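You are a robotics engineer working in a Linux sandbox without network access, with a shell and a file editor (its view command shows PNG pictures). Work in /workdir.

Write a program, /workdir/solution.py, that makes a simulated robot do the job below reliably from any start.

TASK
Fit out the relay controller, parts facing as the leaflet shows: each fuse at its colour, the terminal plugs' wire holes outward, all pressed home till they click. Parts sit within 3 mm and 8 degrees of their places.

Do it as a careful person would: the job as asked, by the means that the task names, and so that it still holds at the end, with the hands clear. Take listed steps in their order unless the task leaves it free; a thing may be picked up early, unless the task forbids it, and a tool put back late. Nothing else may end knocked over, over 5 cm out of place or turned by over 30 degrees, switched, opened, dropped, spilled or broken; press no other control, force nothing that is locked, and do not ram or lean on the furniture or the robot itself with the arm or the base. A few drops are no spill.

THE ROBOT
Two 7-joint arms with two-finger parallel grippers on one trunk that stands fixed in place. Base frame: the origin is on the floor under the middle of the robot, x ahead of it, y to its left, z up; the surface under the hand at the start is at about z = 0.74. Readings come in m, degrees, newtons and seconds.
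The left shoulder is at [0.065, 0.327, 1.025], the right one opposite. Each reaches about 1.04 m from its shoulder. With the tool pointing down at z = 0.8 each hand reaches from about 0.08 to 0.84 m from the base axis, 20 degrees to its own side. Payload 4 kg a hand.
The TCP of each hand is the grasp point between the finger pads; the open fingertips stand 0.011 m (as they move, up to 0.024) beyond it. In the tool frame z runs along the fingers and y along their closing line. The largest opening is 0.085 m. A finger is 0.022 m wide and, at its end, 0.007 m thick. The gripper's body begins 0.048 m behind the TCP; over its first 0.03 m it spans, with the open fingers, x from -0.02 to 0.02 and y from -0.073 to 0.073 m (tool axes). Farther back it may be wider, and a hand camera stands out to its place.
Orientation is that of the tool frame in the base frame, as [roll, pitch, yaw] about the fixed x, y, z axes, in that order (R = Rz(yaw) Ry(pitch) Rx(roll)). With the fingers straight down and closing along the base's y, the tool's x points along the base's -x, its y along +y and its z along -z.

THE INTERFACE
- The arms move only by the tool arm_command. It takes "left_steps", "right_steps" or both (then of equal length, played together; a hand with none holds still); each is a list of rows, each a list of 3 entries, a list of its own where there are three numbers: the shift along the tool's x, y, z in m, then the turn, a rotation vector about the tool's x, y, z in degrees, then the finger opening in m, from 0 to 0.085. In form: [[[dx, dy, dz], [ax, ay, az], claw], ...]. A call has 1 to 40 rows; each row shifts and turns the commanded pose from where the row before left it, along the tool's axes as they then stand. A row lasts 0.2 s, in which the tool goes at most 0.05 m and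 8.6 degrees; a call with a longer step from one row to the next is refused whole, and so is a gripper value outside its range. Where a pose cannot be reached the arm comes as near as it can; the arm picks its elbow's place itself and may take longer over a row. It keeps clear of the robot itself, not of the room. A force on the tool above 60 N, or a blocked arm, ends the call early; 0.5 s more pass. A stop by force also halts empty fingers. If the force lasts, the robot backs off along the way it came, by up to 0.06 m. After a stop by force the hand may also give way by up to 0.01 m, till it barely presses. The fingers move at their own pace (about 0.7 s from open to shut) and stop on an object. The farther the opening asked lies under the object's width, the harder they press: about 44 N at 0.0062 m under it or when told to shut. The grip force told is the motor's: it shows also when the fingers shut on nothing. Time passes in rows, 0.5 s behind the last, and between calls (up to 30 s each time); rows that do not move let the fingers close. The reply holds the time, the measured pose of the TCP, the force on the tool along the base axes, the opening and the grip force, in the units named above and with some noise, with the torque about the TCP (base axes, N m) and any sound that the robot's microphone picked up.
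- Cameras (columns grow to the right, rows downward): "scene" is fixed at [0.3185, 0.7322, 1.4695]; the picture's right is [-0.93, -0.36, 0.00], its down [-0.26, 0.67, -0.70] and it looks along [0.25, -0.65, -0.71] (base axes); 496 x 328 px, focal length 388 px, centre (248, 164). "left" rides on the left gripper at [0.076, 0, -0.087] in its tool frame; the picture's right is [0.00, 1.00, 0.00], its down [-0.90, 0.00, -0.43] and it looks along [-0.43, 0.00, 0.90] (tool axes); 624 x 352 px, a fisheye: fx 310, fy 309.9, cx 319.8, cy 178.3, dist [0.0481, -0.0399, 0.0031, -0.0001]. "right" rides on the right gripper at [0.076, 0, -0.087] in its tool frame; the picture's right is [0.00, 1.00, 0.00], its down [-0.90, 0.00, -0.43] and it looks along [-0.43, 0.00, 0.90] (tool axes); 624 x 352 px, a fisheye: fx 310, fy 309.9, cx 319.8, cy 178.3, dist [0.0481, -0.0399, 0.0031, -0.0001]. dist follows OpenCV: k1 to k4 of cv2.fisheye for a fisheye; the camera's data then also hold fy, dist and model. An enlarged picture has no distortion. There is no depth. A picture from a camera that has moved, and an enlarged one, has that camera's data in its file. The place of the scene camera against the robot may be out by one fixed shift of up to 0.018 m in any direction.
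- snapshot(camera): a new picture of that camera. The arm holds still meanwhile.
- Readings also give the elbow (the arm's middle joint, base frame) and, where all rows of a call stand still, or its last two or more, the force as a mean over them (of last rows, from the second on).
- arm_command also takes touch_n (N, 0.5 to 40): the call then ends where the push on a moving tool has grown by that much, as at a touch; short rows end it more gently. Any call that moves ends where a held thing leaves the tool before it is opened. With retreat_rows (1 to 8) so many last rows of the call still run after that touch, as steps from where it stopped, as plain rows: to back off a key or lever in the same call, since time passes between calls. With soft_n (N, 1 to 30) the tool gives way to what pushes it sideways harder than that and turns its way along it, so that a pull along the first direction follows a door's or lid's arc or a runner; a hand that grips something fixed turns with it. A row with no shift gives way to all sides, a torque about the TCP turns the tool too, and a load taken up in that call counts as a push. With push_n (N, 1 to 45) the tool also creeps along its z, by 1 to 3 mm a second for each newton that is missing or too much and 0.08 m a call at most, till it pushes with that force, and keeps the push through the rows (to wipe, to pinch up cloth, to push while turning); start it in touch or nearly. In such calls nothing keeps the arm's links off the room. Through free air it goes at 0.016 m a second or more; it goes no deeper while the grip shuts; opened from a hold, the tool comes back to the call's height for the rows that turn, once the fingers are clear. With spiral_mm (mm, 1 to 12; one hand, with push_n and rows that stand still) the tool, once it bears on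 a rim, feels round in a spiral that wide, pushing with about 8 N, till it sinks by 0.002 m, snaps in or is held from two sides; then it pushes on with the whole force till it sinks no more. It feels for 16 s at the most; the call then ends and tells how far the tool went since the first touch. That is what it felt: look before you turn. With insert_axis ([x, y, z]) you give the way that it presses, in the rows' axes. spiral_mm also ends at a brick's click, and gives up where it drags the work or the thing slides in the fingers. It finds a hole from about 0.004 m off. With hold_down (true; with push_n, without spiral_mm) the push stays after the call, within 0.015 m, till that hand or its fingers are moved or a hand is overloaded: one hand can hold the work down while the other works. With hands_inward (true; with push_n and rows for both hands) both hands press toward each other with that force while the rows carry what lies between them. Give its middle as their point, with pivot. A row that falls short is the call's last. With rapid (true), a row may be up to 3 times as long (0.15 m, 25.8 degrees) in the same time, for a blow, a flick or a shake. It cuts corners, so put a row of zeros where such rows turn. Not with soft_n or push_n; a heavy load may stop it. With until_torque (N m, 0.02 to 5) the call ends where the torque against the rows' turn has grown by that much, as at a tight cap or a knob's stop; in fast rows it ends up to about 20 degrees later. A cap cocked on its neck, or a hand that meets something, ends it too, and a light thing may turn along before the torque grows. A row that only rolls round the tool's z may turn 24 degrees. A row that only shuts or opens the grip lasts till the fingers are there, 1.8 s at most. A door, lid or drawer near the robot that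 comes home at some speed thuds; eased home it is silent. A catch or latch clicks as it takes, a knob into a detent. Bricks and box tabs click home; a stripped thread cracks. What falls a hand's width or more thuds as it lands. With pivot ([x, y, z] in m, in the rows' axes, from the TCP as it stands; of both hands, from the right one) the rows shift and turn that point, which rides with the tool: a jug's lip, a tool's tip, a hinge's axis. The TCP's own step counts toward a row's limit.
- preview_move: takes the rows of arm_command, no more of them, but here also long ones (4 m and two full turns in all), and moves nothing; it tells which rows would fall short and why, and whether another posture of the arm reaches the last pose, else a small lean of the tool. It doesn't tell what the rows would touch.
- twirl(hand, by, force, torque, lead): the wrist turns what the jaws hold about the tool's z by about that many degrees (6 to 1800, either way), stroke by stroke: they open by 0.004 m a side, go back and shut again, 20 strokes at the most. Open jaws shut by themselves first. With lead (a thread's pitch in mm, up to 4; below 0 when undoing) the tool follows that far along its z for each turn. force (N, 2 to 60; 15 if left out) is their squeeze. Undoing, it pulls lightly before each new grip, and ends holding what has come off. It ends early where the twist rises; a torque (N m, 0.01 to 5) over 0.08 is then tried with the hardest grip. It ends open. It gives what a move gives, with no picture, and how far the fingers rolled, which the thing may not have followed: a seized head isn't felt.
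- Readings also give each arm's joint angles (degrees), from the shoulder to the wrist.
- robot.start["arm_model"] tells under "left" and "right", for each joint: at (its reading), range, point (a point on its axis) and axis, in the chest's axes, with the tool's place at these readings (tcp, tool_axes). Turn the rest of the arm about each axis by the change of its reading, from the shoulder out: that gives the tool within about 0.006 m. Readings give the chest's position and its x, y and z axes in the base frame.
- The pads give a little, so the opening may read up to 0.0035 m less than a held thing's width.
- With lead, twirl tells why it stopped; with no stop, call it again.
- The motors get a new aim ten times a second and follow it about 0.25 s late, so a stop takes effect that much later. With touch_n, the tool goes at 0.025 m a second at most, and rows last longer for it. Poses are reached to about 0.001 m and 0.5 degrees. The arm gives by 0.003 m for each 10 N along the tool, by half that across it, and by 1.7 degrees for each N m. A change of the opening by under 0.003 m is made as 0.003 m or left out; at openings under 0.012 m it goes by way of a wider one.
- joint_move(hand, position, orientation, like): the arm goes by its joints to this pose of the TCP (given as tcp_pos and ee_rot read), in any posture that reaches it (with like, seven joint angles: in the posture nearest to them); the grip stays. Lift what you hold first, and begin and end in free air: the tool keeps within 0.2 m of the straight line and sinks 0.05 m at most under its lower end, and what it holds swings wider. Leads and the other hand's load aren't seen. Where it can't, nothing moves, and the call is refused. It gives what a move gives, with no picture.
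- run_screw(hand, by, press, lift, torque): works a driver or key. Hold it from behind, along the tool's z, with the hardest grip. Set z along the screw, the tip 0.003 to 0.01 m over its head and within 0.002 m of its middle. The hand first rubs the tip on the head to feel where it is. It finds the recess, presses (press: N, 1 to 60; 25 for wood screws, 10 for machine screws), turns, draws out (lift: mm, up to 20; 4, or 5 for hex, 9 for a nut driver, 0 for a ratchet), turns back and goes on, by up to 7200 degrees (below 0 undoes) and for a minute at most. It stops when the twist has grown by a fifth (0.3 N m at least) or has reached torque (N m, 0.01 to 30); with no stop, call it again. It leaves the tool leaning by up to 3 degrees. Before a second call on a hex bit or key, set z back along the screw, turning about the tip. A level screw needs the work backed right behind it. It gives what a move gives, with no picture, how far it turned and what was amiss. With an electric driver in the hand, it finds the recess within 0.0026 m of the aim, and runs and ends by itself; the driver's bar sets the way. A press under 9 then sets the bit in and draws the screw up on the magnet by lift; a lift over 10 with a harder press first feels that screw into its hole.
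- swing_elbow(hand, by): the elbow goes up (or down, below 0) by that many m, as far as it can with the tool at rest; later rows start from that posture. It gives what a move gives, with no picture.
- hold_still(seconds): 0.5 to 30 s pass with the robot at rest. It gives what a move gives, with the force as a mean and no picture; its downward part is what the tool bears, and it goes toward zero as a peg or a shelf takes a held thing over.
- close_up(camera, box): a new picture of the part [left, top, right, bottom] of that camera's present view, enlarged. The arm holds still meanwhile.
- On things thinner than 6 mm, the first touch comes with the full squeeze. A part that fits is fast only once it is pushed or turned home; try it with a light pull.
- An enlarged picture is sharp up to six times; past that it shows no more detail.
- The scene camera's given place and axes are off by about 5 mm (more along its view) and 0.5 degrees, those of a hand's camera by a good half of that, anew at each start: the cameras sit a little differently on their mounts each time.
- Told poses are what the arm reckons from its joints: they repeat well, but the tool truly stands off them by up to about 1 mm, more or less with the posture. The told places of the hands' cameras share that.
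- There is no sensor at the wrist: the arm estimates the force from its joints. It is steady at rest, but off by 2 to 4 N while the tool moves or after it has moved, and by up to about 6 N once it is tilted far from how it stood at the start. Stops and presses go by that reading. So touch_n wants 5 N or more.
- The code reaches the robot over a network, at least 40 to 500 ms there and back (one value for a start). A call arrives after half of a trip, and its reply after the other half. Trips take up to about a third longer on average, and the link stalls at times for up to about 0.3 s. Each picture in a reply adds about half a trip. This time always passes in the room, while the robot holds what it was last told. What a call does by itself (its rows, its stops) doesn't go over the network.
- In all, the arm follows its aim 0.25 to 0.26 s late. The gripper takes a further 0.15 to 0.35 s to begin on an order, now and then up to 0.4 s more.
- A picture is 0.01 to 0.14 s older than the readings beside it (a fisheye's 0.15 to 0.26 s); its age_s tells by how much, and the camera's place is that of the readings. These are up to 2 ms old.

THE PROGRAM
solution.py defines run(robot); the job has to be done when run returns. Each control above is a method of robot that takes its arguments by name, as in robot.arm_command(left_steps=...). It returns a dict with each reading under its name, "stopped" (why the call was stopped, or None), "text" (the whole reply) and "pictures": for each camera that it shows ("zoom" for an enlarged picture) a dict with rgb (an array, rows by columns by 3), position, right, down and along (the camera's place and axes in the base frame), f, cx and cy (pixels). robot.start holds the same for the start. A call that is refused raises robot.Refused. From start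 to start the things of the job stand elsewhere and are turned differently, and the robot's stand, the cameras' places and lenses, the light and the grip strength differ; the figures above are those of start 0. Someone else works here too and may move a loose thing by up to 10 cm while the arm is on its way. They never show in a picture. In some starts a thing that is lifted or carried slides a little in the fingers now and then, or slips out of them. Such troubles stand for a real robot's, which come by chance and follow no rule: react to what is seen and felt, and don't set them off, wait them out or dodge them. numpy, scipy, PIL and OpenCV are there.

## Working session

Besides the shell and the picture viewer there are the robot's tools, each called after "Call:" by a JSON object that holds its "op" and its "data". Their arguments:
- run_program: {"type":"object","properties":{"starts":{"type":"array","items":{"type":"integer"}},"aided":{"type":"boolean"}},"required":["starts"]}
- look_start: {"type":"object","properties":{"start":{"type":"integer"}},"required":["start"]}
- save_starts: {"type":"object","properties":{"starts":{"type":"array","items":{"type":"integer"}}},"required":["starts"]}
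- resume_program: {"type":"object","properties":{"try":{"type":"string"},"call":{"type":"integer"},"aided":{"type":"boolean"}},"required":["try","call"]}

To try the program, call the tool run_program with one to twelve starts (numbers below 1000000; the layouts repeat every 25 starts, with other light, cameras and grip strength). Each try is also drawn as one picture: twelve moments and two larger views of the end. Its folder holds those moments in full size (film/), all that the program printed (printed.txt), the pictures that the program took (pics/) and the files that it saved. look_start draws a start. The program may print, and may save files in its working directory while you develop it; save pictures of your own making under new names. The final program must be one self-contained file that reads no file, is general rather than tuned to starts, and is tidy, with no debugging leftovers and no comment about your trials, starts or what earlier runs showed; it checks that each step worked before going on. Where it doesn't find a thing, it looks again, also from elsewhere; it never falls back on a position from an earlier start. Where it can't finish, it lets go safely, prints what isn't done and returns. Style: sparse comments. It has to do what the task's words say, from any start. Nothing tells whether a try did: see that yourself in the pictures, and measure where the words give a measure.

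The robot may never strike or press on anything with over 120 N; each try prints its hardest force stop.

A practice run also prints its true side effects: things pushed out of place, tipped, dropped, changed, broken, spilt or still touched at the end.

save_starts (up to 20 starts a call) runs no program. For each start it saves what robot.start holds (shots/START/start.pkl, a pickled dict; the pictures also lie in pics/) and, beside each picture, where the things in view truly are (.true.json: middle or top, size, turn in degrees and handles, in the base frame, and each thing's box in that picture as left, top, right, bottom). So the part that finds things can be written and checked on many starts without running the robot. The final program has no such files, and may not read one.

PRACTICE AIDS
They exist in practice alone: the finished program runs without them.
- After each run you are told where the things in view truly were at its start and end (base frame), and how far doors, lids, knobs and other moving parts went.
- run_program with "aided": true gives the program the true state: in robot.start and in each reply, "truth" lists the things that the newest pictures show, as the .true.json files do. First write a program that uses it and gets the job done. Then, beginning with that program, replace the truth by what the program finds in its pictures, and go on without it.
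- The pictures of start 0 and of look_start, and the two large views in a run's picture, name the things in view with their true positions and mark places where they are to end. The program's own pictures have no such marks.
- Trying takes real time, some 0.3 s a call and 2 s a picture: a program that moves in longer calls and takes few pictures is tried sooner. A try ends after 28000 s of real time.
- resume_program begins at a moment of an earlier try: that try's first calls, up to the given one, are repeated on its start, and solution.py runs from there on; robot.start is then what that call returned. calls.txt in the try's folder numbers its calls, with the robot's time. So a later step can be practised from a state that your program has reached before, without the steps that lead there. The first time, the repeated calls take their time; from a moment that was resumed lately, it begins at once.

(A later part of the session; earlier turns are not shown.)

View /workdir/v/a.png

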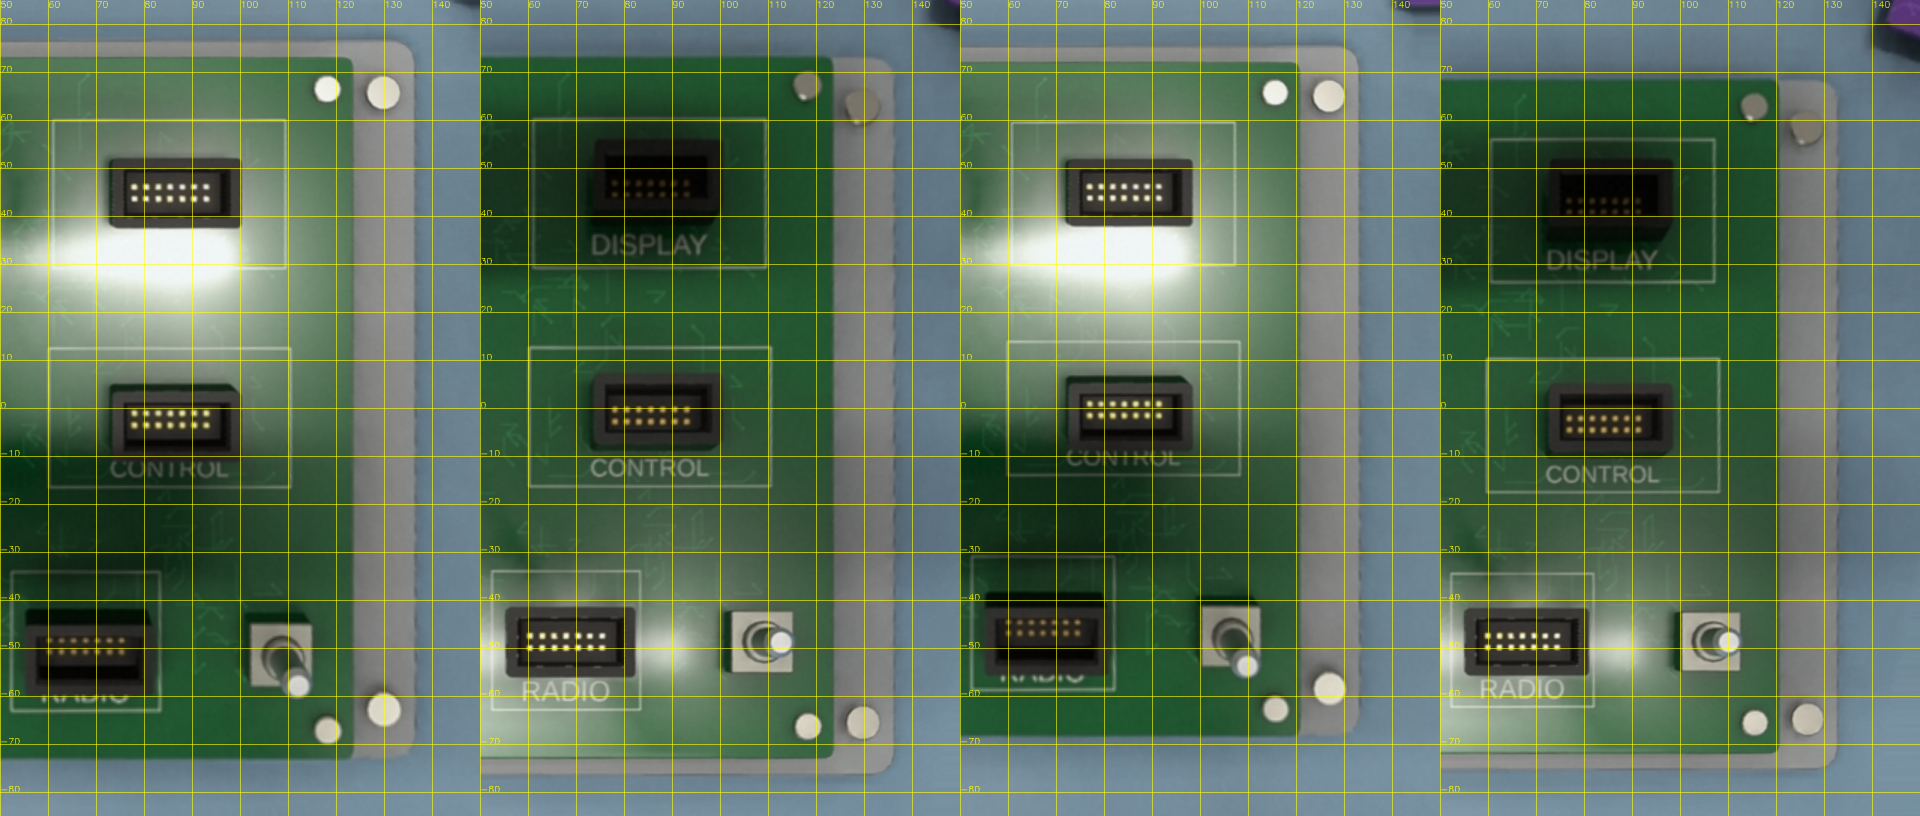

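```bash
cd /workdir && ls && wc -l src/*.py *.py && cat src/a_head.py src/b_kin.py
```

```text
board_fit.pkl
board_fit2.pkl
body.py
cat.py
dev2.py
devlib.py
fit_board.py
fit_board2.py
fitm.py
lst.py
mont.py
ortho.py
pics
runs
shots
solution.py
src
start0
t_kin.py
t_kin2.py
t_orth.py
v
   81 src/a_head.py
  101 src/b_kin.py
  257 src/c_vision.py
   44 body.py
   17 cat.py
   71 dev2.py
   66 devlib.py
   24 fit_board.py
   23 fit_board2.py
   63 fitm.py
   13 lst.py
   12 mont.py
   26 ortho.py
  297 solution.py
   28 t_kin.py
    9 t_kin2.py
   24 t_orth.py
 1156 total
"""Fits fuses, terminal plugs, modules, knob and relays to the relay controller."""
import numpy as np
import cv2
from scipy import ndimage
from scipy.optimize import least_squares
from scipy.spatial.transform import Rotation

MM = 0.001
HANDS = ("left", "right")
EX, EY, EZ = np.eye(3)


def vec(*v):
    return np.array(v, float)


def unit(v):
    return v / (np.linalg.norm(v) + 1e-12)


def rot(axis, degrees):
    x, y, z = unit(np.asarray(axis, float))
    k = np.array([[0, -z, y], [z, 0, -x], [-y, x, 0]])
    a = np.radians(degrees)
    return np.eye(3) + np.sin(a) * k + (1 - np.cos(a)) * (k @ k)


def rotvec(R):
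    return Rotation.from_matrix(R).as_rotvec()


def from_rotvec(v):
    return rot(v, np.degrees(np.linalg.norm(v)))


def angle(R):
    return float(np.degrees(np.arccos(np.clip((np.trace(R) - 1) / 2, -1, 1))))


def wrap(degrees):
    return (degrees + 180) % 360 - 180


def heading(v):
    return float(np.degrees(np.arctan2(v[1], v[0])))


def pose(R=None, p=(0, 0, 0)):
    T = np.eye(4)
    if R is not None:
        T[:3, :3] = R
    T[:3, 3] = p
    return T


def inv(T):
    return pose(T[:3, :3].T, -T[:3, :3].T @ T[:3, 3])


def apply(T, points):
    return np.asarray(points) @ T[:3, :3].T + T[:3, 3]


def shifted(T, by):
    return pose(T[:3, :3], T[:3, 3] + by)


def gap(A, B):
    """Distance and angle between two poses."""
    return float(np.linalg.norm(A[:3, 3] - B[:3, 3])), angle(A[:3, :3].T @ B[:3, :3])


def blend(A, B, share):
    turn = from_rotvec(share * rotvec(A[:3, :3].T @ B[:3, :3]))
    return pose(A[:3, :3] @ turn, A[:3, 3] + share * (B[:3, 3] - A[:3, 3]))


def downward(yaw=0.0, lean=0.0, roll=0.0):
    """Tool axes, fingers down; at yaw 0 the camera is on the robot's side and lean points the fingers ahead."""
    return rot(EZ, yaw) @ rot(EY, -lean) @ rot(EX, roll) @ np.diag([-1.0, 1.0, -1.0])


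# ---------------------------------------------------------------- arm kinematics

class Kinematics:
    def __init__(self, model, chest):
        self.limits = np.array(model["range"], float)
        self.axes = np.array([unit(np.array(a)) for a in model["axis"]]) @ chest[:3, :3].T
        self.points = apply(chest, model["point"])
        self.tool = chest @ pose(np.array(model["tool_axes"]).T, model["tcp"])
        self.tool, self.points, self.axes = self.chain(-np.array(model["at"]))
        self.tool[:3, :3] = Rotation.from_matrix(self.tool[:3, :3]).as_matrix()
        self.signs = np.sign(self.axes.sum(1))
        z = self.points[:, 2]
        self.shoulder = vec(*self.points[0, :2], z[1])
        self.upper, self.fore, self.hand = z[3] - z[1], z[5] - z[3], self.tool[2, 3] - z[5]
        self.side = np.sign(self.shoulder[1])

    def chain(self, q):
        """Tool pose, joint places and joint axes."""
        R, t = np.eye(3), np.zeros(3)
        points, axes = np.empty((7, 3)), np.empty((7, 3))
        for i in range(7):
            points[i], axes[i] = R @ self.points[i] + t, R @ self.axes[i]
            Q = rot(self.axes[i], q[i])
            t = t + R @ (self.points[i] - Q @ self.points[i])
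            R = R @ Q
        return pose(R, t) @ self.tool, points, axes

    def refine(self, T, q):
        q = np.array(q, float)
        for _ in range(14):
            now, points, axes = self.chain(q)
            error = np.r_[T[:3, 3] - now[:3, 3], 0.3 * rotvec(T[:3, :3] @ now[:3, :3].T)]
            if np.abs(error).max() < 5e-5:
                return q
            J = np.vstack([np.cross(axes, now[:3, 3] - points).T, 0.3 * axes.T])
            step = np.degrees(J.T @ np.linalg.solve(J @ J.T + 1e-5 * np.eye(6), error))
            q += step * min(1.0, 20 / np.abs(step).max())
        return None

    def strain(self, q):
        """Cost of standing near a joint's end or near a singular posture."""
        q = np.atleast_2d(q)
        room = np.minimum(q - self.limits[:, 0], self.limits[:, 1] - q)
        cost = (np.maximum(0, 1 - room / vec(30, 20, 30, 22, 30, 18, 25)) ** 2).sum(1) * 6
        cost += 3 * np.maximum(0, 1 - np.abs(q[:, 5]) / 25) ** 2 + 2 * np.maximum(0, 1 - np.abs(q[:, 1]) / 18) ** 2
        return np.where(room.min(1) < 4, np.inf, cost)

    def rough(self, T):
        """Elbow-up postures of an arm without link offsets, with their costs."""
        reach = T[:3, 3] - self.hand * T[:3, 2] - self.shoulder
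        d = np.linalg.norm(reach)
        if not 0.2 < d < self.upper + self.fore - 0.003:
            return np.zeros((0, 7)), np.zeros(0)
        ahead = reach / d
        up = unit(EZ - ahead * ahead[2])
        swivel = np.radians(np.arange(-30, 71, 10.0))
        along = (self.upper ** 2 - self.fore ** 2 + d * d) / (2 * d)
        out = np.outer(np.cos(swivel), up) + np.outer(np.sin(swivel), self.side * np.cross(up, ahead))
        elbow = along * ahead + np.sqrt(max(self.upper ** 2 - along ** 2, 0)) * out

        def aim(v):
            a = np.stack([np.arctan2(v[:, 1], v[:, 0]), np.arctan2(np.hypot(v[:, 0], v[:, 1]), v[:, 2])], 1)
            return a, Rotation.from_euler("ZY", a).as_matrix()
        a12, R2 = aim(elbow)
        a34, R4 = aim(np.einsum("nji,nj->ni", R2, reach - elbow))
        M = np.transpose(R2 @ R4, (0, 2, 1)) @ T[:3, :3] @ self.tool[:3, :3].T
        a56, R6 = aim(M[:, :, 2])
        M = np.transpose(R6, (0, 2, 1)) @ M
        q = np.degrees(np.hstack([a12, a34, a56, np.arctan2(M[:, 1, :1], M[:, 0, :1])]))
        flipped = q * vec(1, 1, 1, 1, 1, -1, 1) + vec(0, 0, 0, 0, 180, 0, 180)
        q = wrap(np.vstack([q, flipped]) * self.signs)
        low = np.maximum(0, 0.10 - elbow[:, 2]) * 30
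        cost = self.strain(q) + np.tile(((np.degrees(swivel) - 15) / 35) ** 2 + low, 2) + (q[:, 4] / 130) ** 2
        return q, cost

    def cost(self, T):
        costs = self.rough(T)[1]
        return float(costs.min()) if len(costs) else np.inf

    def solve(self, T, near=None, then=()):
        """A comfortable posture at T from which the poses in 'then' can be followed."""
        q, cost = self.rough(T)
        if near is not None and len(q):
            cost = cost + (np.abs(q - near) / 200).sum(1)
        best = (np.inf, None)
        for i in np.argsort(cost)[:6]:
            if cost[i] > best[0] or not np.isfinite(cost[i]):
                break
            exact = last = self.refine(T, q[i])
            total, before = cost[i], T
            for goal in (T, *then):
                steps = 1 + int(max(np.array(gap(before, goal)) / (0.08, 25)))
                for k in range(steps):
                    last = None if last is None else self.refine(blend(before, goal, (k + 1) / steps), last)
                total += np.inf if last is None else 0.5 * self.strain(last)[0]
                before = goal
            if total < best[0]:
                best = (total, exact)
        return best[1]
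```

```bash
cd /workdir && cat src/c_vision.py dev2.py fitm.py
```

```text
# ---------------------------------------------------------------- pictures and shapes

def sample(image, uv):
    flat = np.asarray(uv, np.float32).reshape(-1, 2)
    padded = np.zeros((-(-len(flat) // 512) * 512 or 512, 2), np.float32)
    padded[:len(flat)] = flat
    out = cv2.remap(image, padded.reshape(-1, 512, 2), None, cv2.INTER_LINEAR, borderMode=cv2.BORDER_REPLICATE)
    return out.reshape(len(padded), -1)[:len(flat)].reshape(np.shape(uv)[:-1] + image.shape[2:])


def camera_pose(picture):
    R = np.stack([picture["right"], picture["down"], picture["along"]], 1)
    return pose(Rotation.from_matrix(R).as_matrix(), picture["position"])


class Lens:
    def __init__(self, picture):
        self.f = vec(picture["f"], picture.get("fy", picture["f"]))
        self.centre = vec(picture["cx"], picture["cy"]) - 0.5
        self.bend = picture["dist"] if picture.get("model") == "fisheye" else None
        self.size = vec(*picture["rgb"].shape[1::-1])

    def bent(self, t):
        return t * np.polyval(np.r_[self.bend[::-1], 1.0], t * t)

    def project(self, p):
        if self.bend is None:
            return self.centre + self.f * p[..., :2] / np.maximum(p[..., 2:], 1e-3)
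        r = np.hypot(p[..., :1], p[..., 1:2]) + 1e-12
        return self.centre + self.f * p[..., :2] / r * self.bent(np.minimum(np.arctan2(r, p[..., 2:]), 1.35))

    def rays(self, uv):
        m = (np.asarray(uv, float) - self.centre) / self.f
        if self.bend is None:
            d = np.concatenate([m, np.ones_like(m[..., :1])], -1)
            return d / np.linalg.norm(d, axis=-1, keepdims=True)
        r = np.hypot(m[..., :1], m[..., 1:]) + 1e-12
        grid = np.linspace(0, 1.35, 600)
        t = np.interp(r, self.bent(grid), grid)
        return np.concatenate([m / r * np.sin(t), np.cos(t)], -1)

    def shows(self, uv, border=3):
        return ((uv >= border) & (uv <= self.size - 1 - border)).all(-1)


class View:
    """A picture with its camera's pose T and the solids that ride in front of that camera."""

    def __init__(self, picture, correction=np.eye(4)):
        self.lens = Lens(picture)
        self.told = camera_pose(picture)
        self.T = self.told @ correction
        self.rgb = picture["rgb"]
        self.tone = np.log(cv2.GaussianBlur(self.rgb.astype(np.float32), (0, 0), 0.8) + 12)
        self.screens = []

    def project(self, points):
        return self.lens.project(apply(inv(self.T), points))

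    def rays(self, uv):
        return self.lens.rays(uv) @ self.T[:3, :3].T

    def on_level(self, uv, z):
        d = self.rays(uv)
        return self.T[:3, 3] + d * ((z - self.T[2, 3]) / np.minimum(d[..., 2:], -1e-3))

    def scale(self, point):
        """Pixels to a metre at that point."""
        p = apply(inv(self.T), point)
        return self.lens.f[0] / (p[2] if self.lens.bend is None else np.linalg.norm(p))


def pierce(origins, directions, boxes):
    """Where along each ray it enters each box; inf for a miss."""
    slope = 1 / np.where(np.abs(directions) < 1e-9, 1e-9, directions)[:, None]
    origins = np.broadcast_to(origins, directions.shape)[:, None]
    a, b = (boxes[:, 0] - origins) * slope, (boxes[:, 1] - origins) * slope
    enter, leave = np.minimum(a, b).max(2), np.maximum(a, b).min(2)
    return np.where((enter < leave) & (leave > 0), enter, np.inf)


def hidden(points, eye, screens):
    out = np.zeros(len(points), bool)
    for T, boxes in screens:
        local = apply(inv(T), points)
        out |= (pierce(local, apply(inv(T), eye) - local, boxes) < 1).any(1)
    return out


def corners(boxes):
    pick = np.array([[i, j, k] for i in (0, 1) for j in (0, 1) for k in (0, 1)])
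    return boxes[:, pick, np.arange(3)]


def block(stuff, size, z, at=(0, 0), bevel=0.0):
    """A box, or with one number for its size an upright cylinder; all in mm."""
    return stuff, size, z, at, bevel


class Shape:
    """Solids and flat marks (rectangles: centre, two half sides), with points along their edges."""

    def __init__(self, blocks, marks=(), spacing=1.2):
        self.stuffs = [b[0] for b in blocks]
        self.round = np.array([np.isscalar(b[1]) for b in blocks])
        halves = [np.broadcast_to(b[1], 2) / 2 for b in blocks]
        self.boxes = MM * np.array([[[*(b[3] - h), b[2][0]], [*(b[3] + h), b[2][1]]] for b, h in zip(blocks, halves)])
        self.cores = self.boxes.copy()
        lines = []
        for i, (lo, hi) in enumerate(self.boxes):
            bevel = blocks[i][4] * MM
            lines += self.cylinder_lines(lo, hi, bevel) if self.round[i] else self.box_lines(lo, hi, bevel)
            trim = np.minimum(0.1 * MM + 0.45 * bevel, (hi - lo) / 3)
            trim[:2] += 0.15 * (hi - lo)[:2] * self.round[i]
            self.cores[i] += [trim, -trim]
        for centre, u, v in MM * np.array(marks, float).reshape(-1, 3, 3):
            n = unit(np.cross(u, v))
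            lines += [(centre + s * a - b, centre + s * a + b, n, n, 0.0, 0) for a, b in ((u, v), (v, u)) for s in (1, -1)]
        self.start, self.end, self.n1, self.n2, self.radius, self.flank = (np.array(c) for c in zip(*lines))
        counts = np.maximum(1, np.linalg.norm(self.end - self.start, axis=1) / (spacing * MM)).astype(int)
        self.line = np.repeat(np.arange(len(counts)), counts)
        self.share = np.concatenate([(np.arange(n) + 0.75) / (n + 0.5) for n in counts])[:, None]
        self.corners = corners(self.boxes).reshape(-1, 3)
        self.lo, self.hi = self.corners.min(0), self.corners.max(0)
        self.middle = (self.lo + self.hi) / 2
        self.reach = np.linalg.norm(self.hi - self.lo) / 2

    @staticmethod
    def box_lines(lo, hi, bevel):
        centre, half, lines = (lo + hi) / 2, (hi - lo) / 2 - bevel, []
        for k in range(3):
            d, a, b = np.roll(np.eye(3), -k, 0)
            for n1, n2 in ((a, b), (a, -b), (-a, b), (-a, -b)):
                mid = centre + half * (n1 + n2)
                lines.append((mid - half * d, mid + half * d, n1, n2, bevel, 0))
        return lines

    @staticmethod
    def cylinder_lines(lo, hi, bevel):
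        centre, half = (lo + hi) / 2, (hi - lo) / 2
        lines = [(centre - half * EZ, centre + half * EZ, EX, EX, half[0], s) for s in (1, -1)]
        n = int(np.clip(half[0] * 4000, 10, 36))
        for a in np.arange(n) * 2 * np.pi / n:
            out = vec(np.cos(a), np.sin(a), 0)
            for up in (EZ, -EZ):
                mid, along = centre + (half - bevel) * (out + up), np.cross(EZ, out) * 0.2 * MM
                lines.append((mid - along, mid + along, out, up, bevel, 0))
        return lines

    def outline(self, eye, line, share):
        """Edge points as seen from eye, their directions, and which of them face it."""
        a, b, n1, n2, flank = self.start[line], self.end[line], self.n1[line], self.n2[line], self.flank[line]
        p = a + share * (b - a)
        d = (b - a) / np.linalg.norm(b - a, axis=1, keepdims=True)
        sight = (eye - p) / np.linalg.norm(eye - p, axis=1, keepdims=True)
        c1, c2 = (sight * n1).sum(1), (sight * n2).sum(1)
        across = np.cross(d, sight)
        across /= np.linalg.norm(across, axis=1, keepdims=True) + 1e-9
        across *= np.where(flank != 0, flank, np.sign((across * (n1 + n2)).sum(1)))[:, None]
        crease = (np.minimum(c1, c2) > 0) & (flank == 0)
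        p = p + self.radius[line, None] * np.where(crease[:, None], (n1 + n2) * 0.7071, across)
        facing = (flank != 0) | np.where(crease, np.minimum(c1, c2) > 0.12, np.maximum(c1, c2) > 0.02)
        return p, d, facing & (np.abs((d * sight).sum(1)) < 0.97), crease

    def paint(self, T, view, step):
        """Index of the solid that each step-th pixel shows; -1 for none."""
        canvas = np.full((view.lens.size[::-1] // step).astype(int), -1, np.int16)
        uv = (view.project(apply(T, corners(self.boxes))) + 0.5) / step - 0.5
        eye = apply(inv(T), view.T[:3, 3])
        away = np.maximum(self.boxes[:, 0] - eye, eye - self.boxes[:, 1])
        apart = self.boxes[:, None, 0] >= self.boxes[None, :, 1] - 1e-5
        before = (apart & (eye > self.boxes[:, None, 0])).any(2) | (apart & (eye < self.boxes[None, :, 1])).any(2).T
        for i in np.lexsort((-np.linalg.norm(np.maximum(away, 0), axis=1), before.sum(1) - before.sum(0))):
            hull = cv2.convexHull(np.clip(uv[i] * 16, -3e5, 3e5).round().astype(np.int32))
            cv2.fillConvexPoly(canvas, hull, int(i), cv2.LINE_8, 4)
        return canvas


class Edges:
    """The edges in one picture that lie near those of a posed shape."""

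    def __init__(self, shape, T, view, reach, screens=(), every=1):
        line, share = shape.line[::every], shape.share[::every]
        eye = view.T[:3, 3]
        local = apply(inv(T), eye)
        p, d, seen, crease = shape.outline(local, line, share)
        uv = view.project(apply(T, p))
        i = np.flatnonzero(seen & view.lens.shows(uv))
        i = i[~(pierce(p[i], local - p[i], shape.cores) < 1).any(1)]
        self.due = len(i)
        i = i[~hidden(apply(T, p[i]), eye, [*screens, *view.screens])]
        self.line, self.share, self.points, self.crease, uv = line[i], share[i], p[i], crease[i], uv[i]
        along = view.project(apply(T, p[i] + d[i] * 1e-4)) - uv
        along /= np.linalg.norm(along, axis=1, keepdims=True) + 1e-12
        self.normal = along[:, ::-1] * vec(-1, 1)
        self.scale = view.scale(apply(T, p[i].mean(0) if len(i) else shape.middle))
        pixels = max(2.0, reach * self.scale)
        pitch = max(0.7, pixels / 12)
        t = np.arange(-np.ceil(pixels / pitch) - 3, np.ceil(pixels / pitch) + 4) * pitch
        spread = vec(-1, -0.5, 0, 0.5, 1) * max(1.0, 0.45 * MM * self.scale)
        grid = uv[:, None, None] + t[:, None, None] * self.normal[:, None, None] + spread[:, None] * along[:, None, None]
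        profile = sample(view.tone, grid).mean(2)
        change = ndimage.gaussian_filter1d(profile, max(0.8, 0.08 * MM * self.scale / pitch), axis=1, order=1)
        shade = change.mean(2, keepdims=True)
        force = np.linalg.norm(change - 0.6 * shade, axis=2)[:, 2:-2] * max(2.0, 0.3 * MM * self.scale / pitch)
        t = t[2:-2]
        peak = (force[:, 1:-1] >= force[:, :-2]) & (force[:, 1:-1] > force[:, 2:])
        merit = peak * np.tanh(force[:, 1:-1] / 0.25) * np.exp(-(t[1:-1] / pixels) ** 2)
        k, rows = merit.argmax(1) + 1, np.arange(len(i))
        a, b, c = force[rows, k - 1], force[rows, k], force[rows, k + 1]
        offset = t[k] + pitch * np.clip((a - c) / (2 * np.minimum(a - 2 * b + c, -1e-9)), -1, 1)
        self.found = uv + offset[:, None] * self.normal
        self.weight = peak[rows, k - 1] * np.clip((b - 0.012) / 0.06, 0, 1) * np.where(self.crease, 0.6, 1.0)
        self.miss = offset / self.scale

    def errors(self, lens, T):
        """Distances in m; T takes the shape's frame to the camera's."""
        return ((lens.project(apply(T, self.points)) - self.found) * self.normal).sum(1) / self.scale

    def hits(self, within):
        return self.weight / np.where(self.crease, 0.6, 1.0) * np.exp(-(self.miss / within) ** 2)


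def nudge(x):
    return pose(from_rotvec(x[3:6]), x[:3])


def descend(errors, weights, width, priors, count, rounds=3):
    """Gauss-Newton steps that discount errors beyond width; priors are in units of their spread."""
    x = np.zeros(count)
    both = lambda v: np.r_[errors(v) / width, priors(v)]
    first = both(x)
    J = np.stack([(both(1e-5 * e) - first) / 1e-5 for e in np.eye(count)], 1)
    for _ in range(rounds):
        r = first + J @ x
        w = np.ones(len(r))
        w[:len(weights)] = weights / (1 + r[:len(weights)] ** 2) ** 2
        x = x - np.linalg.solve((J.T * w) @ J + 1e-3 * np.eye(count), (J.T * w) @ r)
    return x


def slide(shape, T, view, radius, screens=()):
    """The shift across the line of sight that lays the shape's edges best on the picture's."""
    edges = Edges(shape, T, view, MM, screens, every=1 + len(shape.line) // 1500)
    if len(edges.points) < 8:
        return np.zeros(3)
    points, step = apply(T, edges.points), max(radius / 11, 0.4 * MM)
    tone = cv2.GaussianBlur(view.tone - 0.6 * view.tone.mean(2, keepdims=True), (0, 0), 0.6 * step * edges.scale)
    gx, gy = (cv2.Sobel(tone, -1, *d) * step * edges.scale / 8 for d in ((1, 0), (0, 1)))
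    tensor = np.stack([(gx * gx).sum(2), 2 * (gx * gy).sum(2), (gy * gy).sum(2)], -1)
    a, b = (g.ravel() * step for g in np.mgrid[-11:12, -11:12])
    shifts = np.outer(a, view.T[:3, 0]) + np.outer(b, view.T[:3, 1])
    nx, ny = edges.normal.T
    force = (sample(tensor, view.project(points + shifts[:, None])) * np.stack([nx * nx, nx * ny, ny * ny], 1)).sum(2)
    return shifts[np.tanh(np.sqrt(np.maximum(force, 0)) / 0.08).mean(1).argmax()]

import pickle,time
np.set_printoptions(precision=4,suppress=True,linewidth=170)
def proj(c,P):
    d=P-c['position']; x=d@c['right']; y=d@c['down']; z=d@c['along']
    if c.get('model')=='fisheye':
        r=np.hypot(x,y)+1e-12; t=np.arctan2(r,z); k=c['dist']
        td=t*(1+k[0]*t**2+k[1]*t**4+k[2]*t**6+k[3]*t**8)
        return c['cx']+c['f']*td*x/r, c['cy']+c['fy']*td*y/r
    return c['cx']+c['f']*x/z, c['cy']+c['f']*y/z
class H:
    def __init__(s,robot,model=None):
        s.r=robot; s.last=robot.start; s.n=0
        st=model or robot.start
        s.K={h:Kinematics(st['arm_model'][h],pose(np.array(st['chest axes']).T,st['chest position'])) for h in HANDS}
        s.g={h:min(0.085,robot.start[h+'_gripper_width']) for h in HANDS}
        s.c={}
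        for h in HANDS:
            c=st['pictures'][h]; T=s.T(h,st)
            s.c[h]=dict(c,**{k:T[:3,:3].T@c[k] for k in('right','down','along')}); s.c[h]['position']=apply(inv(T),c['position'])
    def T(s,h,o=None):
        o=o or s.last
        return pose(Rotation.from_euler('xyz',o[h+'_ee_rot'],degrees=True).as_matrix(),o[h+'_tcp_pos'])
    def cam(s,h):
        c=s.c[h]; T=s.T(h)
        return dict(c,position=apply(T,c['position']),**{k:T[:3,:3]@c[k] for k in('right','down','along')})
    def rep(s,what,h,T,o,verbose=False):
        t0=s.last['time']; s.last=o; N=s.T(h)
        extra=[l for l in o['text'].split('\n') if l.split(':')[0] not in o and 'allow' not in l]
        print(what,h,'t',o['time'],'dt',round(o['time']-t0,1),N[:3,3],'err',np.round((N[:3,3]-T[:3,3])*1000,1),round(gap(N,T)[1],1),o[h+'_joint angles'],'F',o[h+'_force'],'w',o[h+'_gripper_width'],o[h+'_finger_force'],o['stopped'],extra)
        if verbose: print({k:v for k,v in o.items() if k not in('text','pictures','truth')})
        return o
    def go(s,h,T,then=()):
        q=s.K[h].solve(T,np.array(s.last[h+'_joint angles']),then)
        if q is None: print('no ik',h,T); return
        try: o=s.r.joint_move(hand=h,position=T[:3,3].tolist(),orientation=Rotation.from_matrix(T[:3,:3]).as_euler('xyz',degrees=True).tolist(),like=q.tolist())
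        except s.r.Refused as e: print('refused',e); return
        print('  like',q.round(1),'dq',np.abs(q-s.last[h+'_joint angles']).max().round())
        return s.rep('go',h,T,o)
    def rows(s,h,T,g,step):
        A=s.T(h); d,a=gap(A,T); n=int(max(1,np.ceil(d/step),np.ceil(a/8)))
        rows=[]
        for i in range(n):
            Dl=inv(blend(A,T,i/n))@blend(A,T,(i+1)/n)
            rows.append([Dl[:3,3].tolist(),np.degrees(rotvec(Dl[:3,:3])).tolist(),g])
        return rows
    def move(s,h,T,g=None,step=0.03,hold=0,verbose=False,**k):
        if g is None: g=s.g[h]
        s.g[h]=g
        o=s.r.arm_command(**{h+'_steps':s.rows(h,T,g,step)+[[[0,0,0],[0,0,0],g]]*hold},**k)
        return s.rep('move',h,T,o,verbose)
    def grip(s,h,g,n=1,**k):
        s.g[h]=g
        return s.rep('grip',h,s.T(h),s.r.arm_command(**{h+'_steps':[[[0,0,0],[0,0,0],g]]*n},**k))
    def keep(s,tag,h,o,key):
        c=dict(o['pictures'][key]); c['tag']=tag; c['hand']=h
        c['o']={k:v for k,v in s.last.items() if k not in('pictures','text')}
        c['truth']=o.get('truth')
        cv2.imwrite(f'z_{s.n:03d}_{tag}.png',c.pop('rgb')[:,:,::-1]); pickle.dump(c,open(f'z_{s.n:03d}_{tag}.pkl','wb')); s.n+=1
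    def zoom(s,h,P,half,tag):
        u,v=proj(s.cam(h),np.array(P))
        b=[int(max(0,u-half)),int(max(0,v-half)),int(min(623,u+half)),int(min(351,v+half))]
        try: o=s.r.close_up(camera=h,box=b)
        except s.r.Refused as e: print('refused',e,b); return
        s.keep(tag,h,o,'zoom'); return o
    def snap(s,h,tag):
        o=s.r.snapshot(camera=h); s.keep(tag,h,o,h); return o
    def look(s,h,P,yaw,lean,dist,tag,half=45,roll=0,off=0.03):
        R=downward(yaw,lean,roll)
        if s.go(h,pose(R,np.array(P)-R[:,2]*dist-R[:,0]*off)) is None: return
        s.grip(h,s.g[h],2)
        return s.zoom(h,P,half,tag)
import glob,pickle,sys
for f in ['a_head','b_kin','c_vision']: exec(open(f'/workdir/src/{f}.py').read())
np.set_printoptions(precision=2,suppress=True,linewidth=170)
def load(f):
    c=pickle.load(open(f[:-4]+'.pkl','rb')); c['rgb']=cv2.imread(f[:-4]+'.png')[:,:,::-1].copy(); return c
def draw(view,shape,T,screens=(),im=None,col=(255,0,255),reach=0.0005):
    im=view.rgb.copy() if im is None else im
    e=Edges(shape,T,view,reach,screens)
    for u,w in zip(view.project(apply(T,e.points)),e.hits(0.00025)):
        cv2.circle(im,tuple((u*16).round().astype(int)),16,col if w>0.4 else (255,255,0),-1,cv2.LINE_AA,4)
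    return im
def sheet(ims,out,cols=3,s=1.0):
    ims=[cv2.resize(i,None,fx=s,fy=s,interpolation=cv2.INTER_AREA) for i in ims]
    h=max(i.shape[0] for i in ims); w=max(i.shape[1] for i in ims)
    M=np.zeros((h*-(-len(ims)//cols),w*cols,3),np.uint8)
    for k,i in enumerate(ims): M[k//cols*h:k//cols*h+i.shape[0],k%cols*w:k%cols*w+i.shape[1]]=i
    cv2.imwrite(out,M[:,:,::-1])
def fit(build,dims,poses,pics,which,corr,free_corr=True,reaches=(3,3,2,2,1,1,.6,.6,.4,.4,.3),fixed=(),nuis=0.0004,nrot=0.001,screens=None,verbose=True,prior=None):
    """pics: list of pictures; which: index of pose for each; corr: dict hand->4x4"""
    keys=[k for k in dims if k not in fixed]; dims=dict(dims); d0=dict(dims)
    views=[View(p) for p in pics]; N=[np.eye(4) for p in pics]; corr=dict(corr); poses=list(poses)
    nk,npz,nv=len(keys),len(poses),len(pics)
    for it,reach in enumerate(reaches):
        sh=build(dims)
        for v,p,n in zip(views,pics,N): v.T=v.told@corr[p['hand']]@n
        E=[Edges(sh,poses[w],v,reach*MM,screens[w] if screens else ()) for v,w in zip(views,which)]
        cache={}
        def unpack(x):
            return x[:nk],x[nk:nk+6*npz].reshape(-1,6),x[nk+6*npz:nk+6*npz+12].reshape(2,6),x[nk+6*npz+12:].reshape(-1,6)
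        def errors(x):
            d,xp,xc,xn=unpack(x); key=d.tobytes()
            if key not in cache:
                s=build({**dims,**{k:dims[k]+v*1000 for k,v in zip(keys,d)}})
                cache[key]=[s.outline(apply(inv(poses[w]),v.T[:3,3]),e.line,e.share)[0] for e,v,w in zip(E,views,which)]
            out=[]
            for i,(e,v,w,p) in enumerate(zip(E,views,which,pics)):
                e.points=cache[key][i]
                C=v.told@corr[p['hand']]@nudge(xc[HANDS.index(p['hand'])])@N[i]@nudge(xn[i])
                out.append(e.errors(v.lens,inv(C)@poses[w]@nudge(xp[w])))
            return np.concatenate(out)
        def priors(x):
            d,xp,xc,xn=unpack(x)
            out=[(d+np.array([(dims[k]-d0[k])*MM for k in keys]))/(0.002 if it>1 else 1e-5),(xc/(vec(*[.004]*3,*[.008]*3) if free_corr else 1e-7)).ravel()]
            for n,xx in zip(N,xn):
                out.append((np.r_[n[:3,3],rotvec(n[:3,:3])]+xx)/vec(*[nuis]*3,*[nrot]*3))
            if prior: out.append(prior([P@nudge(y) for P,y in zip(poses,xp)],{**dims,**{k:dims[k]+v*1000 for k,v in zip(keys,d)}}))
            return np.concatenate(out)
        x=descend(errors,np.concatenate([e.weight for e in E]),reach*MM*0.45,priors,nk+6*npz+12+6*nv,4)
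        d,xp,xc,xn=unpack(x)
        for k,v in zip(keys,d): dims[k]+=v*1000
        poses=[P@nudge(y) for P,y in zip(poses,xp)]
        for h,y in zip(HANDS,xc): corr[h]=corr[h]@nudge(y)
        N=[n@nudge(y) for n,y in zip(N,xn)]
    sh=build(dims)
    for v,p,n in zip(views,pics,N): v.T=v.told@corr[p['hand']]@n
    if verbose:
        print({k:round(float(v),2) for k,v in dims.items()})
        for P in poses: print('pose',P[:3,3]*1000,Rotation.from_matrix(P[:3,:3]).as_euler('xyz',degrees=True))
        if free_corr:
            for h in HANDS: print(h,corr[h][:3,3]*1000,np.degrees(rotvec(corr[h][:3,:3])))
        for v,w,n in zip(views,which,N):
            e=Edges(sh,poses[w],v,0.0005); print('  view',n[:3,3]*1000,np.degrees(rotvec(n[:3,:3])),len(e.miss),round(e.hits(.00025).mean(),2),round(np.median(np.abs(e.miss[e.weight>.3]))*1000,3))
    return dims,poses,corr,views,sh
```

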